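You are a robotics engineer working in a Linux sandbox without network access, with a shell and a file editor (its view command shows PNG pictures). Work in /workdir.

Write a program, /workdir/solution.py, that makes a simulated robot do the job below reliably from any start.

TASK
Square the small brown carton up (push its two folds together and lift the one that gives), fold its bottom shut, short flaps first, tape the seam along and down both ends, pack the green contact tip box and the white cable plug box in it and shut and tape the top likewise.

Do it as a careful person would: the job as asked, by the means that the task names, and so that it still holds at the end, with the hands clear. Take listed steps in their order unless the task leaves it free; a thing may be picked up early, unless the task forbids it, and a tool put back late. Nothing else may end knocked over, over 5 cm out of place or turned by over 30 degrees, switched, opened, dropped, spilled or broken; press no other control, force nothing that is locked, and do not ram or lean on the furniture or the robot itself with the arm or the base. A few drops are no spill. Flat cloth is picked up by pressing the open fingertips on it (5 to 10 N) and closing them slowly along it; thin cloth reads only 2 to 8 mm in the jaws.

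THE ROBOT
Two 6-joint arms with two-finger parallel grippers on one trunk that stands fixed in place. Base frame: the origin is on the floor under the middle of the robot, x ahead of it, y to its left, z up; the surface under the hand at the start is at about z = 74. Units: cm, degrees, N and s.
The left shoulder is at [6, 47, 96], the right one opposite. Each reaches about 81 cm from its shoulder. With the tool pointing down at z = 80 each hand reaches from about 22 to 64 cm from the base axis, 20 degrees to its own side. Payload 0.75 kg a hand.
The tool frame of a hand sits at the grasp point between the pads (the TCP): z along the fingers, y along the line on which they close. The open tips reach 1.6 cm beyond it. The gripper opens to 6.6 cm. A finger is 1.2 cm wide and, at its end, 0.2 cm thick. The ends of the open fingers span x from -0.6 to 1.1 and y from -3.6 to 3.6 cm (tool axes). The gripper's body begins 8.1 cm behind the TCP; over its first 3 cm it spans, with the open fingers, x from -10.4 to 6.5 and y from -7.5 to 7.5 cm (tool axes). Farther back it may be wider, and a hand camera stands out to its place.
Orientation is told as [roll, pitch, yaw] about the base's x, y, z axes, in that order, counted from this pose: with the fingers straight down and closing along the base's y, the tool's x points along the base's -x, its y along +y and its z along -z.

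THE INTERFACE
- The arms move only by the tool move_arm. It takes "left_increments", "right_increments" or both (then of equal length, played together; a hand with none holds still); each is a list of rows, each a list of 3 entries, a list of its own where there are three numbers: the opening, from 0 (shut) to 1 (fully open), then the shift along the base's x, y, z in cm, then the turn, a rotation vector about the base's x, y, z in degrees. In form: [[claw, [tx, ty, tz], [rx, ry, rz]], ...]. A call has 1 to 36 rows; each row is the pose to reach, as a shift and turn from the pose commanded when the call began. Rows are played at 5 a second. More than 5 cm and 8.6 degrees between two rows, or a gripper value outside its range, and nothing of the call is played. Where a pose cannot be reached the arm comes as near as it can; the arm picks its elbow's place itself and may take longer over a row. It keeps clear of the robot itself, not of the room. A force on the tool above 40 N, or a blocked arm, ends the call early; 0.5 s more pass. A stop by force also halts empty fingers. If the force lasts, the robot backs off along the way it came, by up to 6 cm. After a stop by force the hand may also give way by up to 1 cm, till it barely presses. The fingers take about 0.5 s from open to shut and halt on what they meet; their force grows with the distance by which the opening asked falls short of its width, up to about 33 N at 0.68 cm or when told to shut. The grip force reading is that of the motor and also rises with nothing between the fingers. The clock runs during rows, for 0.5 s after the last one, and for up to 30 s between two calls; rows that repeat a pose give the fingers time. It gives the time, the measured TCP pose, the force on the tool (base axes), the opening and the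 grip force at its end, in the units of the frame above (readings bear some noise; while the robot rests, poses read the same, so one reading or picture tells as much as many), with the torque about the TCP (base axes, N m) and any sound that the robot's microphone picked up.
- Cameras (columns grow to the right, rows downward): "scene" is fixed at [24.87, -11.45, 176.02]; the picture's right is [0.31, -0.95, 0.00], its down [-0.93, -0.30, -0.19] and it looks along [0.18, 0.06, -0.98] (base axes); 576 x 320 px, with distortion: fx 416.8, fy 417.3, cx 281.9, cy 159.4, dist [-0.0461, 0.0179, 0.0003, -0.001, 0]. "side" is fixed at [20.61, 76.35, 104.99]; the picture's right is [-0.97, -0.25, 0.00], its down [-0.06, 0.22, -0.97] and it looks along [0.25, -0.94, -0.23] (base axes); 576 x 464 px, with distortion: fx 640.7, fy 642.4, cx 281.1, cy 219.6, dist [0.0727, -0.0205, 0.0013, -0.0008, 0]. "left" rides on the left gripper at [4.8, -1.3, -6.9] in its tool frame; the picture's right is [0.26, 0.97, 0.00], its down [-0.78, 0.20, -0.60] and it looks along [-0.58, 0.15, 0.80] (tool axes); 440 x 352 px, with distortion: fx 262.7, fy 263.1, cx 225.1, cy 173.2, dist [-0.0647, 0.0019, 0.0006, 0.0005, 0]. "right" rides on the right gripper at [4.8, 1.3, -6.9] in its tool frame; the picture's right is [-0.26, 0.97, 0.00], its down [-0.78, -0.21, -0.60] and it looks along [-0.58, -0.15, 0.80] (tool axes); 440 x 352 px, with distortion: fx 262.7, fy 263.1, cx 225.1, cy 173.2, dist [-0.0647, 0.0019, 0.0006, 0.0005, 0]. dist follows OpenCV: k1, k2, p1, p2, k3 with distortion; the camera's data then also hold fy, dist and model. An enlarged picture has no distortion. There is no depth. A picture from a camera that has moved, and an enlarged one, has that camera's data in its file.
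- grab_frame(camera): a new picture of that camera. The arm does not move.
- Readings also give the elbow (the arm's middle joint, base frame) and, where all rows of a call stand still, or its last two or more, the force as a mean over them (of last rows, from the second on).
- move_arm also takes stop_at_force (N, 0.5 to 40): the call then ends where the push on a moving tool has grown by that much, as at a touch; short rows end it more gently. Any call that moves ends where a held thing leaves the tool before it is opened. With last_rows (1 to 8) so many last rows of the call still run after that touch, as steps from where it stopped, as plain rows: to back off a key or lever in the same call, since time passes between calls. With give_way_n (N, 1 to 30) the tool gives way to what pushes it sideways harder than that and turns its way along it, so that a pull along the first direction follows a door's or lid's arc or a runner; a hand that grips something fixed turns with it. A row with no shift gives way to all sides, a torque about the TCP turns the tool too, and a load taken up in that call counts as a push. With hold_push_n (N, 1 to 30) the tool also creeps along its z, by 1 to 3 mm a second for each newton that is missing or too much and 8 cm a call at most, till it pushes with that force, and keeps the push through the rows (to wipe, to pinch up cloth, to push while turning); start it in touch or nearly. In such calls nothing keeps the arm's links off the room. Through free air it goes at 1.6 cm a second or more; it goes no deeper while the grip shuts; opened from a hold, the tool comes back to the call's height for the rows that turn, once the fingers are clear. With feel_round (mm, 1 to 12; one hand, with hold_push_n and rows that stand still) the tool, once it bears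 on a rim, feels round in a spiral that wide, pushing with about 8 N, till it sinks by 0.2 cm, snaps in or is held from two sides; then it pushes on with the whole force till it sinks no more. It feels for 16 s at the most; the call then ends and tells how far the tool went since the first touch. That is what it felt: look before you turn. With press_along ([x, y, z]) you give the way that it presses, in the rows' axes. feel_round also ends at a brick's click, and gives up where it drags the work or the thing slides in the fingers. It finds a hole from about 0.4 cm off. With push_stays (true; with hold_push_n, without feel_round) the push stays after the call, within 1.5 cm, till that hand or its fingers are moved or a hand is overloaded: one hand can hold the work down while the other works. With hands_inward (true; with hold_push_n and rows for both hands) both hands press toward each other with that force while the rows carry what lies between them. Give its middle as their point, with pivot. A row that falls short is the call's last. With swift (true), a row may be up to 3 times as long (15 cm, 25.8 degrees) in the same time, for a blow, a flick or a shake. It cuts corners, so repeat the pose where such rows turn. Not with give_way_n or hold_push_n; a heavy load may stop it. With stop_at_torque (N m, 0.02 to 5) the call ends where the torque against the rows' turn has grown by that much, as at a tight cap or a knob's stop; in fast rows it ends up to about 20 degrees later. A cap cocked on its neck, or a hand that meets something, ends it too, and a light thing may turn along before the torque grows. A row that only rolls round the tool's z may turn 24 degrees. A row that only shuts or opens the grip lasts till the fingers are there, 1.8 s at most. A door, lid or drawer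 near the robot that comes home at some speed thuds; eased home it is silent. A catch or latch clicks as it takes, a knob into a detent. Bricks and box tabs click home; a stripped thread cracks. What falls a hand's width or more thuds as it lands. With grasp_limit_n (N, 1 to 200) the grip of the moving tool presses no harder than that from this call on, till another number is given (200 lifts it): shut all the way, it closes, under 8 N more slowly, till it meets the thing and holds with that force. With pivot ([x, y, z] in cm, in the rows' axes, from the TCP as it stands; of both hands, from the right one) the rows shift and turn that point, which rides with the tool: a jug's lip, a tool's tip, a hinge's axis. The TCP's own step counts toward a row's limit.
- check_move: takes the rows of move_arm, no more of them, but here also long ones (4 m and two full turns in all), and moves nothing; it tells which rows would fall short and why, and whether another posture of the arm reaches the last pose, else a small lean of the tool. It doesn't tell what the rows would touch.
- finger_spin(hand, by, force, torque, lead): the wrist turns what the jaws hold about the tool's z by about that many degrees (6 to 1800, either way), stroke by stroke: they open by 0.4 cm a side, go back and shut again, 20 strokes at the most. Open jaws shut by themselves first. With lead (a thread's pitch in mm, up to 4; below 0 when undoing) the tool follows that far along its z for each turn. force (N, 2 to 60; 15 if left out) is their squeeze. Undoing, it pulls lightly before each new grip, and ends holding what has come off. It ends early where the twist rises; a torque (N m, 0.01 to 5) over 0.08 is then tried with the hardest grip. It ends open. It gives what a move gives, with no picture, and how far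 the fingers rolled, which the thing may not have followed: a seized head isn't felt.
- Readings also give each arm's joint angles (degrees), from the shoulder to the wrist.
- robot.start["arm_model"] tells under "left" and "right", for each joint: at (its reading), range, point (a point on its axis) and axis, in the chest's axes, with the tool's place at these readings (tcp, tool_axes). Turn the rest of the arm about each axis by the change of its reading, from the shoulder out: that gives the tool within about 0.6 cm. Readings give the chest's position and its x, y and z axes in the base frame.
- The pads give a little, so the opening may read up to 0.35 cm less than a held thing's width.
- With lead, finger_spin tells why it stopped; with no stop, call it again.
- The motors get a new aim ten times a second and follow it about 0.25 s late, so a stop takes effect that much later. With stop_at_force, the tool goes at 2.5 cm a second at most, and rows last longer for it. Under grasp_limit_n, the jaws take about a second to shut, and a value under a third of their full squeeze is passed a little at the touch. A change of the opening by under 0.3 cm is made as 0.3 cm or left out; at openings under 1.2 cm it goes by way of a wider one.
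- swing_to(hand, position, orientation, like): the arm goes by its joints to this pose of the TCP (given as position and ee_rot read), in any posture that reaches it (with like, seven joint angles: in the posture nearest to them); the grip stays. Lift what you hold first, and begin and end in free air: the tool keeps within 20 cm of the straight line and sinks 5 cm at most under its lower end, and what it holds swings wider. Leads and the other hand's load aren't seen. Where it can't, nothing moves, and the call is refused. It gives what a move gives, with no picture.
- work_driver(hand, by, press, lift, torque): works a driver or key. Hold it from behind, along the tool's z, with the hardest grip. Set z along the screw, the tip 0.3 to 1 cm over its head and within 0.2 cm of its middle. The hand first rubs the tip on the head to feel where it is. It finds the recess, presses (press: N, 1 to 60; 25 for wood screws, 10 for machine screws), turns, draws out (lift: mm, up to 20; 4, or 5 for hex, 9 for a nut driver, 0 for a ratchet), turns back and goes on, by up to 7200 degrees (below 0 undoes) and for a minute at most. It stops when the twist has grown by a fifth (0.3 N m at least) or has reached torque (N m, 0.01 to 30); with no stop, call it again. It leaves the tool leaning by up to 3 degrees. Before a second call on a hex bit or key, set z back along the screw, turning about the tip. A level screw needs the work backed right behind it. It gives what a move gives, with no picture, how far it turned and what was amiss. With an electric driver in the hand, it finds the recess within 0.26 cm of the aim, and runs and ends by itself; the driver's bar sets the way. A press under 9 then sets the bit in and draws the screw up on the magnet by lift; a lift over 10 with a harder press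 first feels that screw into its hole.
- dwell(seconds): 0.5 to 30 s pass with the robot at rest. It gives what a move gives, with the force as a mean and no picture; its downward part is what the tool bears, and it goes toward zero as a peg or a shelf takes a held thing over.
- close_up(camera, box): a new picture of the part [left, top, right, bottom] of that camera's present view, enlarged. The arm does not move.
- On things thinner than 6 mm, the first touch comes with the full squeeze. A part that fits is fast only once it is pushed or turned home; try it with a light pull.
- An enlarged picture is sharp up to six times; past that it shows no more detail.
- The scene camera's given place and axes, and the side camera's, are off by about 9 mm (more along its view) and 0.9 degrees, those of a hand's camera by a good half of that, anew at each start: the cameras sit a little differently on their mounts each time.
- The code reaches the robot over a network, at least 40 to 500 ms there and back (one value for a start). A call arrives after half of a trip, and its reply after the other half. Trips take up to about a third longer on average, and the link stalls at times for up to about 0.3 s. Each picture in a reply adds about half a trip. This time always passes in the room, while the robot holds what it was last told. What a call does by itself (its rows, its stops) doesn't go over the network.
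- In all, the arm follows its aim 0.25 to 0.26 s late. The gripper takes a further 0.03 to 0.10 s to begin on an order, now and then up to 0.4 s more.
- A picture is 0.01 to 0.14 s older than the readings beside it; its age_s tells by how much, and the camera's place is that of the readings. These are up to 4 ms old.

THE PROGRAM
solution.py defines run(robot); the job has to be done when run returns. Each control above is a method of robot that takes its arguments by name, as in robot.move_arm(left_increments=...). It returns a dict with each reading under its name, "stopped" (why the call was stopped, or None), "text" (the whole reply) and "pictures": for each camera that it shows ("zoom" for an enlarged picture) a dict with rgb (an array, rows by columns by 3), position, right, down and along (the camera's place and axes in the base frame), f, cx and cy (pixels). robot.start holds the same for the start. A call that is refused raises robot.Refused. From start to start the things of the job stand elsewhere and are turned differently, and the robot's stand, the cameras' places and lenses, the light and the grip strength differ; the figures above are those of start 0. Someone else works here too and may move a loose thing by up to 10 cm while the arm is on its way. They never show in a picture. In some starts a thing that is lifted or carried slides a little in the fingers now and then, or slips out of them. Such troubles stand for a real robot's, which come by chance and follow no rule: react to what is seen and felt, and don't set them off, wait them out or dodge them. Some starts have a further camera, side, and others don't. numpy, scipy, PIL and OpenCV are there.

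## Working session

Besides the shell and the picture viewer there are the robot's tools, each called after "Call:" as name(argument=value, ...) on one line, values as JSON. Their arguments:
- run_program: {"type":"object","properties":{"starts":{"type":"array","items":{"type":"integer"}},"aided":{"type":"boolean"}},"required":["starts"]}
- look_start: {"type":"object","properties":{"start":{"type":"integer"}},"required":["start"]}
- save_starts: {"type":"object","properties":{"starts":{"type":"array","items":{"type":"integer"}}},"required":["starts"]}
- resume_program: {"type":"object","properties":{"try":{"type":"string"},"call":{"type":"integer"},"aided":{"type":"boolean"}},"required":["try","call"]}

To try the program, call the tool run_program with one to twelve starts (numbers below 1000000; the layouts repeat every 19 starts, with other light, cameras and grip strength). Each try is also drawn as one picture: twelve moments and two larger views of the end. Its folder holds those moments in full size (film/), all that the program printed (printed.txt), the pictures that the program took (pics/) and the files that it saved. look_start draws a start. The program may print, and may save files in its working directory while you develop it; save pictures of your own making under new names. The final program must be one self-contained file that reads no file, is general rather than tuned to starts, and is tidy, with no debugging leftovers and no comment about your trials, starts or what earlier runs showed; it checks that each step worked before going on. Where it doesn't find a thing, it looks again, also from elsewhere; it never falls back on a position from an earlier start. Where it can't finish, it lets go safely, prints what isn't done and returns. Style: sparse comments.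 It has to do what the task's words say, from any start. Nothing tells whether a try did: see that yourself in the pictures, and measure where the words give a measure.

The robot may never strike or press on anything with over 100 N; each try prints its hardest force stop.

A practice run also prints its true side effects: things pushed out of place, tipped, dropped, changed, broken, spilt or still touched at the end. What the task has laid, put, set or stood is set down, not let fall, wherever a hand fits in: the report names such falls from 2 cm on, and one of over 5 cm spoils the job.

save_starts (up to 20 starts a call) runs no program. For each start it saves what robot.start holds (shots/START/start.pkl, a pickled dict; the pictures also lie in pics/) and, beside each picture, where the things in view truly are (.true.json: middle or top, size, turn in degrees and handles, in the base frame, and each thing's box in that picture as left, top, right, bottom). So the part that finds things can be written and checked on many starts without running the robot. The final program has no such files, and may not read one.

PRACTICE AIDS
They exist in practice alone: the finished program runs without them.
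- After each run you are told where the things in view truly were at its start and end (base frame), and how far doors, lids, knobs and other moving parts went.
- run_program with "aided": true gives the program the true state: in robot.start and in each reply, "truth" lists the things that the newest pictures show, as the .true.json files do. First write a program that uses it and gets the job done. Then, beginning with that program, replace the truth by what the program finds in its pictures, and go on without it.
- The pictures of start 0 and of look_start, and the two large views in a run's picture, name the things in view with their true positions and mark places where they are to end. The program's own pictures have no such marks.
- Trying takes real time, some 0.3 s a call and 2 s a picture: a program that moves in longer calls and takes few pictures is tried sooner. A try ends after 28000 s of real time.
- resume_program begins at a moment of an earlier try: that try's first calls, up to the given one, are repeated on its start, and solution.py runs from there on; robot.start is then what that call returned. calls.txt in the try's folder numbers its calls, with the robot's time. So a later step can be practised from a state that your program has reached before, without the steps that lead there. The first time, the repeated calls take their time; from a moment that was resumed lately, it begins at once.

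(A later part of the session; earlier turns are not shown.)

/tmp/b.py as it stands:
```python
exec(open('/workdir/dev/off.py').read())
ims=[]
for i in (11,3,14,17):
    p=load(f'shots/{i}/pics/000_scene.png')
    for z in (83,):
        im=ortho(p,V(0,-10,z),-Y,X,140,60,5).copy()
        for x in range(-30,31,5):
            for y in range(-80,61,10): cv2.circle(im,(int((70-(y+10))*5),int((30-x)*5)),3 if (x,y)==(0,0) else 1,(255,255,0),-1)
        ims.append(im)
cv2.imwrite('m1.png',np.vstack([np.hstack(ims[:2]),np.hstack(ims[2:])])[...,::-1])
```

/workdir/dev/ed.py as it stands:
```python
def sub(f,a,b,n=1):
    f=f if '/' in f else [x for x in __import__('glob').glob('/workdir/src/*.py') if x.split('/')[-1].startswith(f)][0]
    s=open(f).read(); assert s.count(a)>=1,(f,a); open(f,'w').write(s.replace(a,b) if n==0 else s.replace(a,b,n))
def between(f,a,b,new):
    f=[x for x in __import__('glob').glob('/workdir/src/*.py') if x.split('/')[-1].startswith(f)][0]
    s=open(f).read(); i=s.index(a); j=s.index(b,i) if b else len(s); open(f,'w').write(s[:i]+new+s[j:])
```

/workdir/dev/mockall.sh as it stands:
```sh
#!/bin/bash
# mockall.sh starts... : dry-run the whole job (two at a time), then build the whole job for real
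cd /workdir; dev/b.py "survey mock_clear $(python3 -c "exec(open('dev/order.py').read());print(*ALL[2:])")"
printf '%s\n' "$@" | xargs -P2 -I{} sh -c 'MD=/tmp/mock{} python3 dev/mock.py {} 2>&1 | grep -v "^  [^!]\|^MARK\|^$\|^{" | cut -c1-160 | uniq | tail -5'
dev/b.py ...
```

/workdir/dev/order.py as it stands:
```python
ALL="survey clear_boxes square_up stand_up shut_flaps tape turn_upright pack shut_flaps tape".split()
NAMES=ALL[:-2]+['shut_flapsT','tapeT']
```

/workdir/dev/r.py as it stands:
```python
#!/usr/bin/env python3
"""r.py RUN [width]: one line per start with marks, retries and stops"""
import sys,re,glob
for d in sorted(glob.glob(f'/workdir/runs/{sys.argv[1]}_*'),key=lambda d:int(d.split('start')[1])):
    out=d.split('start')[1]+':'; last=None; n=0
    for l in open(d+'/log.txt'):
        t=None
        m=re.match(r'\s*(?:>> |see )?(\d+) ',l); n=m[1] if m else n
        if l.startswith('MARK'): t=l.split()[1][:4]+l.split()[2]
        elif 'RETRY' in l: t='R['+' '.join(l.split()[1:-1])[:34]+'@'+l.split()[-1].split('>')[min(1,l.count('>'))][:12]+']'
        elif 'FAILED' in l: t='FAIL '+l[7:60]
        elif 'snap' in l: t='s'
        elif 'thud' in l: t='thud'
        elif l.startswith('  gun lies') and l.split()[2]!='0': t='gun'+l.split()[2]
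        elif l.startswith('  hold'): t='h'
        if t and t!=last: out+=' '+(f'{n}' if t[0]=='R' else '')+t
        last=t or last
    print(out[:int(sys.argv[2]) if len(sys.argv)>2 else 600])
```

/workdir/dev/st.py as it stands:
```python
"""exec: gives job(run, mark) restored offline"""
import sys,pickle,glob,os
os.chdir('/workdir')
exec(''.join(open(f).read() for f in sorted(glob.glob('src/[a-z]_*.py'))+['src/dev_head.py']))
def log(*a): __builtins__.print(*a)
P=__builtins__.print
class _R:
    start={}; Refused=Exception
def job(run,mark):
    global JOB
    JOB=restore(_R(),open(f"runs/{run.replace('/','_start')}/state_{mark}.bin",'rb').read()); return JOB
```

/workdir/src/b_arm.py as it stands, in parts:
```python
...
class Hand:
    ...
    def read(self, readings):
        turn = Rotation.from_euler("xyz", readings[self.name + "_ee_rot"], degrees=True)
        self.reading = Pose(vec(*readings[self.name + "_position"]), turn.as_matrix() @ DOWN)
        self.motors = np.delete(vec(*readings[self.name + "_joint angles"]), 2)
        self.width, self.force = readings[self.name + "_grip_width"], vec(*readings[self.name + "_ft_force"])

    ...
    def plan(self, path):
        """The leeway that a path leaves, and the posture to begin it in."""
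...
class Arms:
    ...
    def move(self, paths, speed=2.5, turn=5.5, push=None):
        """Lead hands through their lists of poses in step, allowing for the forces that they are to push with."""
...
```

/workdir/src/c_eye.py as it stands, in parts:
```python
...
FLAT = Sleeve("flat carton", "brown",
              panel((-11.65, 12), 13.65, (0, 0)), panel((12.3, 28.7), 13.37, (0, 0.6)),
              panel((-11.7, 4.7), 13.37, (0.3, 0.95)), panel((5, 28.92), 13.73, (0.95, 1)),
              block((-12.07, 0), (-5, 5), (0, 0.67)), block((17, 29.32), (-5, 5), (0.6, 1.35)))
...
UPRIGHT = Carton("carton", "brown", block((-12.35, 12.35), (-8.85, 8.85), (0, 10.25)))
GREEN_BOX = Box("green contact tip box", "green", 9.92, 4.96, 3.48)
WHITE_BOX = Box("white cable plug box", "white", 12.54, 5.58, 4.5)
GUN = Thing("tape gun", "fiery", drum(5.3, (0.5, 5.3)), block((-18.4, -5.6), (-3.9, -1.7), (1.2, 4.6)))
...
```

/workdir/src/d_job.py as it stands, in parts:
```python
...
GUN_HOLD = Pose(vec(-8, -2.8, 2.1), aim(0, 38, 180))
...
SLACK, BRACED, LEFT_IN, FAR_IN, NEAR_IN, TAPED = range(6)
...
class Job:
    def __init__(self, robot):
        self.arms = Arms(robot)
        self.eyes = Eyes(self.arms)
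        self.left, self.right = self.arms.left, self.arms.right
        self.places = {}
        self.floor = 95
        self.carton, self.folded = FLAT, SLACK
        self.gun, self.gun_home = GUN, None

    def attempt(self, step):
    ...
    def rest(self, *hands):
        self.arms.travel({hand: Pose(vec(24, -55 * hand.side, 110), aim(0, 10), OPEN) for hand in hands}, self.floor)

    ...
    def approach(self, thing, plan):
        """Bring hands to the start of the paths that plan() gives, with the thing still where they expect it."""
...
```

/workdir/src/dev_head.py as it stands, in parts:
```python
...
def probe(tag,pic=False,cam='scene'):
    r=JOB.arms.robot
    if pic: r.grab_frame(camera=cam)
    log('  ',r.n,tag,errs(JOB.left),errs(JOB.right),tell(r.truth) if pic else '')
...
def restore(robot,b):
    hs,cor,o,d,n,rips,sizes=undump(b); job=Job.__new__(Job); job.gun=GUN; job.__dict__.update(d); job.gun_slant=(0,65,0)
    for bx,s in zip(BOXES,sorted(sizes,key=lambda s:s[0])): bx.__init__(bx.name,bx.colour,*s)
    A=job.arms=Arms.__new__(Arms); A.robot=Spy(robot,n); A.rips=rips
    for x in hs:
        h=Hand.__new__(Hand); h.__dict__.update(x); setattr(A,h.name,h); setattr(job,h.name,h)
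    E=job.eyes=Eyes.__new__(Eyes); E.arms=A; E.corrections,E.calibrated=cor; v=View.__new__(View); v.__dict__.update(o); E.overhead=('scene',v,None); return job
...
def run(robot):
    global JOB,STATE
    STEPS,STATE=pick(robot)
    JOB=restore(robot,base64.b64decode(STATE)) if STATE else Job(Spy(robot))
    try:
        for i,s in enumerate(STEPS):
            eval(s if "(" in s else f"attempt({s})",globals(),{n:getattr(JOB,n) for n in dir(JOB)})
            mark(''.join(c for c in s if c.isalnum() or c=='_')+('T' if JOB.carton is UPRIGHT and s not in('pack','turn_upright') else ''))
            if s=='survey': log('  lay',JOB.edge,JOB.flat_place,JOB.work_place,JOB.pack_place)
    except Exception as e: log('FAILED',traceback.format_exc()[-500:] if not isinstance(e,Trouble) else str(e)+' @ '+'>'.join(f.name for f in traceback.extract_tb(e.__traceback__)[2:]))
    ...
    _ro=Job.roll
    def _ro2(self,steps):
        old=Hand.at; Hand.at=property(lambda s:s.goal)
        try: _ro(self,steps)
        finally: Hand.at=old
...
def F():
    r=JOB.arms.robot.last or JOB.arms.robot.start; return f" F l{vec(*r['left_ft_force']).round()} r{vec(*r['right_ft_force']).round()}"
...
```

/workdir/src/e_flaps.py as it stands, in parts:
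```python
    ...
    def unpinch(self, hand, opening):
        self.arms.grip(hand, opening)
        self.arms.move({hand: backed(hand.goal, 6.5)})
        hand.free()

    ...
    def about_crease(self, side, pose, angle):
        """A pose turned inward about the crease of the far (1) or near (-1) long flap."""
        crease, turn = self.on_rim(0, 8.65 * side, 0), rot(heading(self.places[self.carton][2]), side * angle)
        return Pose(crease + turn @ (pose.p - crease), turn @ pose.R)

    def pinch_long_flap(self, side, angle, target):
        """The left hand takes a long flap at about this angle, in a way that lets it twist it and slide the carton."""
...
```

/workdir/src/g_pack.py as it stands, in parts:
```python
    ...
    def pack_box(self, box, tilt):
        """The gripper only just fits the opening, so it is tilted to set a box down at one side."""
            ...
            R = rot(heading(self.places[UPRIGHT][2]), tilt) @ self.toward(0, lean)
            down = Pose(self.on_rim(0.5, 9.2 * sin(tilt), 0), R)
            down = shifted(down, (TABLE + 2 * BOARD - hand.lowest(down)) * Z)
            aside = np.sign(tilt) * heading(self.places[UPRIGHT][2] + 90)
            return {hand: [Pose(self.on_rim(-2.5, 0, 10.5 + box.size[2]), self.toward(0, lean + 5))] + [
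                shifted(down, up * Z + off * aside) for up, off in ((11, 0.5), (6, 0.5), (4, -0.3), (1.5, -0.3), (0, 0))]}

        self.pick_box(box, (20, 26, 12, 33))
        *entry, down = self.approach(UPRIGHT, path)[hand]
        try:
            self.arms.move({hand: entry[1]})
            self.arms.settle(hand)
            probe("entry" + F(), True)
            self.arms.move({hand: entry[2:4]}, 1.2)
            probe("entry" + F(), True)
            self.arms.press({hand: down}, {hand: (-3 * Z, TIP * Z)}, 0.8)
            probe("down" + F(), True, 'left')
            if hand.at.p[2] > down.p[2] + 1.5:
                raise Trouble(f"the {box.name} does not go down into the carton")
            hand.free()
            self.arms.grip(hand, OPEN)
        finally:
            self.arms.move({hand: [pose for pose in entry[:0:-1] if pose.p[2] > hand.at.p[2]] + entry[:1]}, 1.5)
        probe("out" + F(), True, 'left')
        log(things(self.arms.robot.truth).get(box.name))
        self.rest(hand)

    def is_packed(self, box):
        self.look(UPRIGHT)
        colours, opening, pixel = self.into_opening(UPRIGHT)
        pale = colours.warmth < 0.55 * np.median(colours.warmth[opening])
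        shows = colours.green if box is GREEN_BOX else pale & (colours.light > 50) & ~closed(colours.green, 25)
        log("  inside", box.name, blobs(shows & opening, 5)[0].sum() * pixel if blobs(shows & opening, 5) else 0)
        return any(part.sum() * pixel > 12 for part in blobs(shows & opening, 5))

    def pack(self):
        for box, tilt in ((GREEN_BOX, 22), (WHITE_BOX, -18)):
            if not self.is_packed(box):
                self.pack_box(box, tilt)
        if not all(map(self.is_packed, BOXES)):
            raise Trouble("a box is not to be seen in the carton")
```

```bash
cd /workdir; python3 - <<'E'
exec(open('dev/ed.py').read())
sub('g_','''        *entry, down = self.approach(UPRIGHT, path)[hand]
        try:
''','''        *entry, down = self.approach(UPRIGHT, path)[hand]
        self.flaps_knocked = True
        try:
''')
sub('g_','''        probe("out" + F(), True, 'left')
''','''        self.flaps_knocked = False
        probe("out" + F(), True, 'left')
''')
sub('g_','''    def pack(self):
        for box, tilt in ((GREEN_BOX, 22), (WHITE_BOX, -18)):
            if not self.is_packed(box):
                self.pack_box(box, tilt)
''','''    def spread_long_flaps(self):
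        """The gripper does not get past a flap that has been knocked inward."""
        for side in (1, -1):
            self.pinch_long_flap(side, 0, self.pack_place)
            grip = self.left.goal
            self.arms.move({self.left: [self.about_crease(side, grip, angle) for angle in (-12, -24, -24, 0)]}, turn=4)
            probe("spread", True)
            self.unpinch(self.left, 4)
        self.rest(self.left)

    def pack(self):
        for box, tilt in ((GREEN_BOX, 22), (WHITE_BOX, -18)):
            if not self.is_packed(box):
                if self.flaps_knocked:
                    self.flaps_knocked = False
                    self.spread_long_flaps()
                self.pack_box(box, tilt)
''')
sub('d_','''        self.carton, self.folded = FLAT, SLACK
        self.gun, self.gun_home = GUN, None
''','''        self.carton, self.folded, self.flaps_knocked = FLAT, SLACK, False
        self.box_lean = 0
        self.gun, self.gun_home, self.handle_width = GUN, None, 0
        self.gun_hold, self.gun_slant = GUN_HOLD, (0, 65, 0)
''')
sub('dev_head',"job.gun=GUN; job.__dict__","job.gun=GUN; job.flaps_knocked=False; job.__dict__")
exec(open('/workdir/dev/st.py').read())
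for r in ('101/41','101/38','101/49','101/52'):
    j=job(r,'turn_upright'); h=j.left
    for side in (1,-1):
        def pinch(hand,plan):
            P(r,side,[round(hand.plan(p)[0],1) for p in plan()])
        j.pinch=pinch; j.pinch_long_flap(side,0,j.pack_place)
E
```

```text
101/41 1 [25, np.float64(24.0)]
101/41 -1 [np.float64(23.7), np.float64(15.0)]
101/38 1 [25, 25]
101/38 -1 [np.float64(12.8), np.float64(19.7)]
101/49 1 [25, 25]
101/49 -1 [np.float64(15.3), np.float64(22.0)]
101/52 1 [25, 25]
101/52 -1 [np.float64(16.7), np.float64(21.9)]
```

```bash
cd /workdir; dev/mockall.sh 1 3 11 2>&1 | tail -12; python3 dev/b.py '...@101/41:turn_upright' '...@101/45:shut_flapsT' '...@101/38:shut_flapsT' '...@101/39:shut_flapsT'
```

```text
FAILED Traceback (most recent call last):
TypeError: _ro2() takes 2 positional arguments but 3 were given
== 1 rows 1959
FAILED Traceback (most recent call last):
TypeError: _ro2() takes 2 positional arguments but 3 were given
== 3 rows 1940
FAILED the tape gun has turned over @ attempt>survey>find
== 11 rows 2556
resume 101_start41 731
resume 101_start45 633
resume 101_start38 587
resume 101_start39 592
```

```bash
cd /workdir; sed -i 's/def _ro2(self,steps):/def _ro2(self,*a):/; s/try: _ro(self,steps)/try: _ro(self,*a)/' src/dev_head.py; dev/mockall.sh 1 3 0 2>&1 | tail -12; python3 dev/b.py '...@101/41:turn_upright' '...@101/45:shut_flapsT' '...@101/38:shut_flapsT' '...@101/39:shut_flapsT'
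```

```text
== 3 rows 4361
== 1 rows 4404
== 0 rows 4458
resume 101_start41 731
resume 101_start45 633
resume 101_start38 587
resume 101_start39 592
```

Call:
resume_program(try="101_start41", call=731, aided=true)

```text
start 41: the program ran to its end; ended at 1700 s after 126 calls; force stops 4, the hardest at 44 N; side effects: sp tips is still touched; picture: runs/103_start41/film.png
truly, at the start (base frame, cm): green contact tip box middle [48.6, 15.7, 75.7], turned 107.0 degrees; small brown carton inside top [49.5, -16.7, 82.8], turned -91.0 degrees; white cable plug box middle [63.1, 6.2, 76.2], turned -92.0 degrees; small brown carton left bottom flap middle [45.0, -13.1, 74.9], turned to 0.0 degrees (shut 90.0, open 0.0); small brown carton front bottom flap middle [44.5, -16.6, 74.2], turned to 0.0 degrees (shut 90.0, open 0.0); small brown carton back bottom flap middle [44.2, -33.6, 75.2], turned to 0.0 degrees (shut 90.0, open 0.0); small brown carton left wall middle [54.0, -13.3, 74.9], turned to 2.0 degrees (shut 90.0, open 0.0); small brown carton right bottom flap middle [44.5, -37.2, 74.5], turned to -0.0 degrees (shut 90.0, open 0.0); folded orange t-shirt middle [61.0, 41.6, 76.9], turned -89.0 degrees; small brown carton back wall middle [53.6, -33.8, 75.2], turned to 178.0 degrees (shut 90.0, open 0.0); folded orange t-shirt middle [61.6, 40.8, 74.9], turned -91.0 degrees; small brown carton right wall middle [53.5, -37.4, 74.5], turned to 2.0 degrees (shut 90.0, open 0.0); small brown carton left top flap middle [63.0, -13.5, 74.9], turned to 0.0 degrees (shut 90.0, open 0.0)
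truly, at the end (base frame, cm): small brown carton middle [38.9, -5.6, 79.2], turned 96.0 degrees; green contact tip box middle [42.2, 22.3, 83.7], turned 75.0 degrees; small brown carton inside top [47.6, -4.7, 74.8], turned 96.0 degrees; white cable plug box middle [57.1, 17.2, 76.2], turned -64.0 degrees; small brown carton right top flap middle [46.2, 7.5, 88.3], turned to 1.5 degrees (shut 90.0, open 0.0); small brown carton right wall middle [46.2, 7.7, 79.3], turned to 88.6 degrees (shut 90.0, open 0.0); small brown carton right bottom flap middle [46.8, 3.4, 74.6], turned to 89.8 degrees (shut 90.0, open 0.0); folded orange t-shirt middle [61.7, 40.9, 74.9], turned -92.0 degrees; folded orange t-shirt middle [61.1, 41.8, 76.9], turned -90.0 degrees; small brown carton front top flap middle [38.8, -5.6, 88.6], turned to -1.3 degrees (shut 90.0, open 0.0); small brown carton back top flap middle [55.4, -3.4, 88.6], turned to 9.6 degrees (shut 90.0, open 0.0); small brown carton front bottom flap middle [43.2, -5.1, 74.2], turned to 90.1 degrees (shut 90.0, open 0.0); small brown carton back wall middle [56.2, -3.3, 79.3], turned to 91.4 degrees (shut 90.0, open 0.0); small brown carton back bottom flap middle [51.9, -3.8, 74.2], turned to 89.8 degrees (shut 90.0, open 0.0); small brown carton left bottom flap middle [48.3, -12.3, 74.6], turned to 89.8 degrees (shut 90.0, open 0.0); small brown carton left top flap middle [48.8, -16.5, 88.3], turned to 0.7 degrees (shut 90.0, open 0.0)
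truly, parts that move: small brown carton left bottom flap turns from 90 (shut) to 0 (open) degrees: 0 at the start, 0 to 118.7 on the way, 89.8 at the end; small brown carton front bottom flap turns from 90 (shut) to 0 (open) degrees: 0 at the start, -0.6 to 90.3 on the way, 90.1 at the end; small brown carton back bottom flap turns from 90 (shut) to 0 (open) degrees: 0 at the start, -2.5 to 90.3 on the way, 89.8 at the end; small brown carton left wall turns from 90 (shut) to 0 (open) degrees: 2 at the start, 2 to 135 on the way, 88.6 at the end; small brown carton right bottom flap turns from 90 (shut) to 0 (open) degrees: -0 at the start, -0 to 119.2 on the way, 89.8 at the end; small brown carton back wall turns from 90 (shut) to 0 (open) degrees: 178 at the start, 45 to 178 on the way, 91.4 at the end; small brown carton right wall turns from 90 (shut) to 0 (open) degrees: 2 at the start, 2 to 135 on the way, 88.6 at the end; small brown carton left top flap turns from 90 (shut) to 0 (open) degrees: 0 at the start, 0 to 1.3 on the way, 0.7 at the end
```

Call:
resume_program(try="101_start45", call=633, aided=true)

```text
start 45: the program ran to its end; ended at 1293 s after 99 calls; force stops 0; side effects: none; picture: runs/104_start45/film.png
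truly, at the start (base frame, cm): small brown carton middle [42.6, -12.7, 74.2], turned -75.0 degrees; green contact tip box middle [42.8, 25.3, 75.7], turned 3.0 degrees; small brown carton inside top [38.3, -13.9, 82.8], turned -75.0 degrees; white cable plug box middle [55.4, 13.8, 76.2], turned 111.0 degrees; small brown carton left bottom flap middle [33.0, -11.7, 74.9], turned to 0.0 degrees (shut 90.0, open 0.0); small brown carton front bottom flap middle [33.5, -15.1, 74.2], turned to 0.0 degrees (shut 90.0, open 0.0); small brown carton left wall middle [41.7, -9.3, 74.9], turned to 2.0 degrees (shut 90.0, open 0.0); small brown carton left top flap middle [50.4, -7.0, 74.9], turned to 0.0 degrees (shut 90.0, open 0.0); small brown carton back bottom flap middle [37.9, -31.6, 75.2], turned to 0.0 degrees (shut 90.0, open 0.0); small brown carton front top flap middle [51.7, -10.3, 74.2], turned to 0.0 degrees (shut 90.0, open 0.0); small brown carton back wall middle [47.0, -29.2, 75.2], turned to 178.0 degrees (shut 90.0, open 0.0); small brown carton right bottom flap middle [39.2, -34.9, 74.5], turned to -0.0 degrees (shut 90.0, open 0.0); small brown carton right wall middle [47.9, -32.6, 74.5], turned to 2.0 degrees (shut 90.0, open 0.0); small brown carton back top flap middle [56.0, -26.7, 75.2], turned to 0.0 degrees (shut 90.0, open 0.0)
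truly, at the end (base frame, cm): small brown carton middle [33.3, -21.4, 79.2], turned 133.0 degrees; green contact tip box middle [42.5, -12.4, 76.5], turned -46.0 degrees; small brown carton inside top [39.7, -15.5, 74.8], turned 133.0 degrees; white cable plug box middle [37.3, -18.3, 77.0], turned 132.0 degrees; folded orange t-shirt middle [51.0, 51.6, 76.9], turned -89.0 degrees; folded orange t-shirt middle [51.6, 50.8, 74.9], turned -91.0 degrees
truly, parts that move: small brown carton left bottom flap turns from 90 (shut) to 0 (open) degrees: 0 at the start, 0 to 118.6 on the way, 89.7 at the end; small brown carton front bottom flap turns from 90 (shut) to 0 (open) degrees: 0 at the start, 0 to 90.3 on the way, 90 at the end; small brown carton left wall turns from 90 (shut) to 0 (open) degrees: 2 at the start, 2 to 135 on the way, 88.9 at the end; small brown carton left top flap turns from 90 (shut) to 0 (open) degrees: 0 at the start, -0.1 to 119.4 on the way, 90 at the end; small brown carton back bottom flap turns from 90 (shut) to 0 (open) degrees: 0 at the start, -2.6 to 90.3 on the way, 90 at the end; small brown carton front top flap turns from 90 (shut) to 0 (open) degrees: 0 at the start, -1.2 to 90.3 on the way, 90 at the end; small brown carton back wall turns from 90 (shut) to 0 (open) degrees: 178 at the start, 45 to 178 on the way, 91.1 at the end; small brown carton right bottom flap turns from 90 (shut) to 0 (open) degrees: -0 at the start, -0.2 to 114.1 on the way, 89.7 at the end
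```

```bash
cd /workdir; ls -d runs/10[3-9]*; for r in 103 104; do python3 dev/r.py $r; python3 dev/p.py $r; done; grep -h "spread\|entry\|down F" runs/103*/log.txt | sed 's/W[0-9.]* //; s/[a-z]*B:[0-9]* *//g' | cut -c1-170
```

```text
runs/103_start41
runs/104_start45
41: 752R[the arm was stopped: stopped in ro@pack] 775R[the fingers missed the flap@pack] 804R[the green contact tip box does not@pack] 821R[the fingers missed the flap@pack] 838R[the left hand cannot reach [48. -2@pack] FAIL the left hand cannot reach [48. -2. 98.] @ attempt>pa
45: h s tape732
45 B 653 h12/12     
45 B 655 h12/12 y-0.4 dz-0.5 R|R|R   top -0.2 +0.0 -0.2 RRRRRRRRRRR   d11 y-0.1 dz-0.8 R|R|R
   749 entry F l[ 4. -5. -4.] r[ 0. -1.  1.] l[-0.23 -0.01 -0.33] r[-0.13  0.44 -0.07] c:[38.9, 2.8, 80.4] y98.0 t83 
   751 entry F l[-1. -7. 26.] r[ 1. -1.  1.] l[ 0.3  -1.9   5.37] r[-0.13  0.44 -0.07] backT:25 c:[39.5, 2.1, 81.6] y99.0 t90 frontT:-3 
  RETRY the fingers missed the flap attempt>pack>spread_long_flaps>pinch_long_flap>pinch
   800 entry F l[-6.  6. -4.] r[ 1. -1. -0.] l[-0.19 -0.05 -0.18] r[-0.15 -0.05 -0.08] backT:7 c:[38.9, -2.5, 79.2] y101.0 t90 
   802 entry F l[ 3. -2. 14.] r[ 1. -1. -0.] l[1.15 0.09 1.73] r[-0.15 -0.05 -0.08] backT:17 c:[39.4, -2.4, 80.7] y101.0 t95 
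   804 down F l[-6. 11. 28.] r[0. 0. 1.] l[ 2.31 -0.14  5.41] r[-0.15 -0.05 -0.08] backT:27 c:[40.4, -2.3, 82.8] y101.0 t102 
  RETRY the fingers missed the flap attempt>pack>spread_long_flaps>pinch_long_flap>pinch
```

```bash
cd /workdir && wc -l src/*.py && ls dev
```

```text
   113 src/a_geom.py
   328 src/b_arm.py
   417 src/c_eye.py
   508 src/d_job.py
   176 src/dev_head.py
   271 src/e_flaps.py
   340 src/f_tape.py
   125 src/g_pack.py
    18 src/h_run.py
  2296 total
anch.py
b.py
build.sh
cal.py
d.py
dq.py
ed.py
env.py
extra_drop.py
final.py
g.sh
k.py
l.sh
last.sh
lay.py
lib0.py
lib1.py
loc.py
mk.sh
mock.py
mockall.sh
mont.py
off.py
order.py
p.py
pic.py
pics.py
r.py
reg.py
s.sh
st.py
steps.sh
vfall.py
vgun.py
vloc.py
vroom.py
w.py
```

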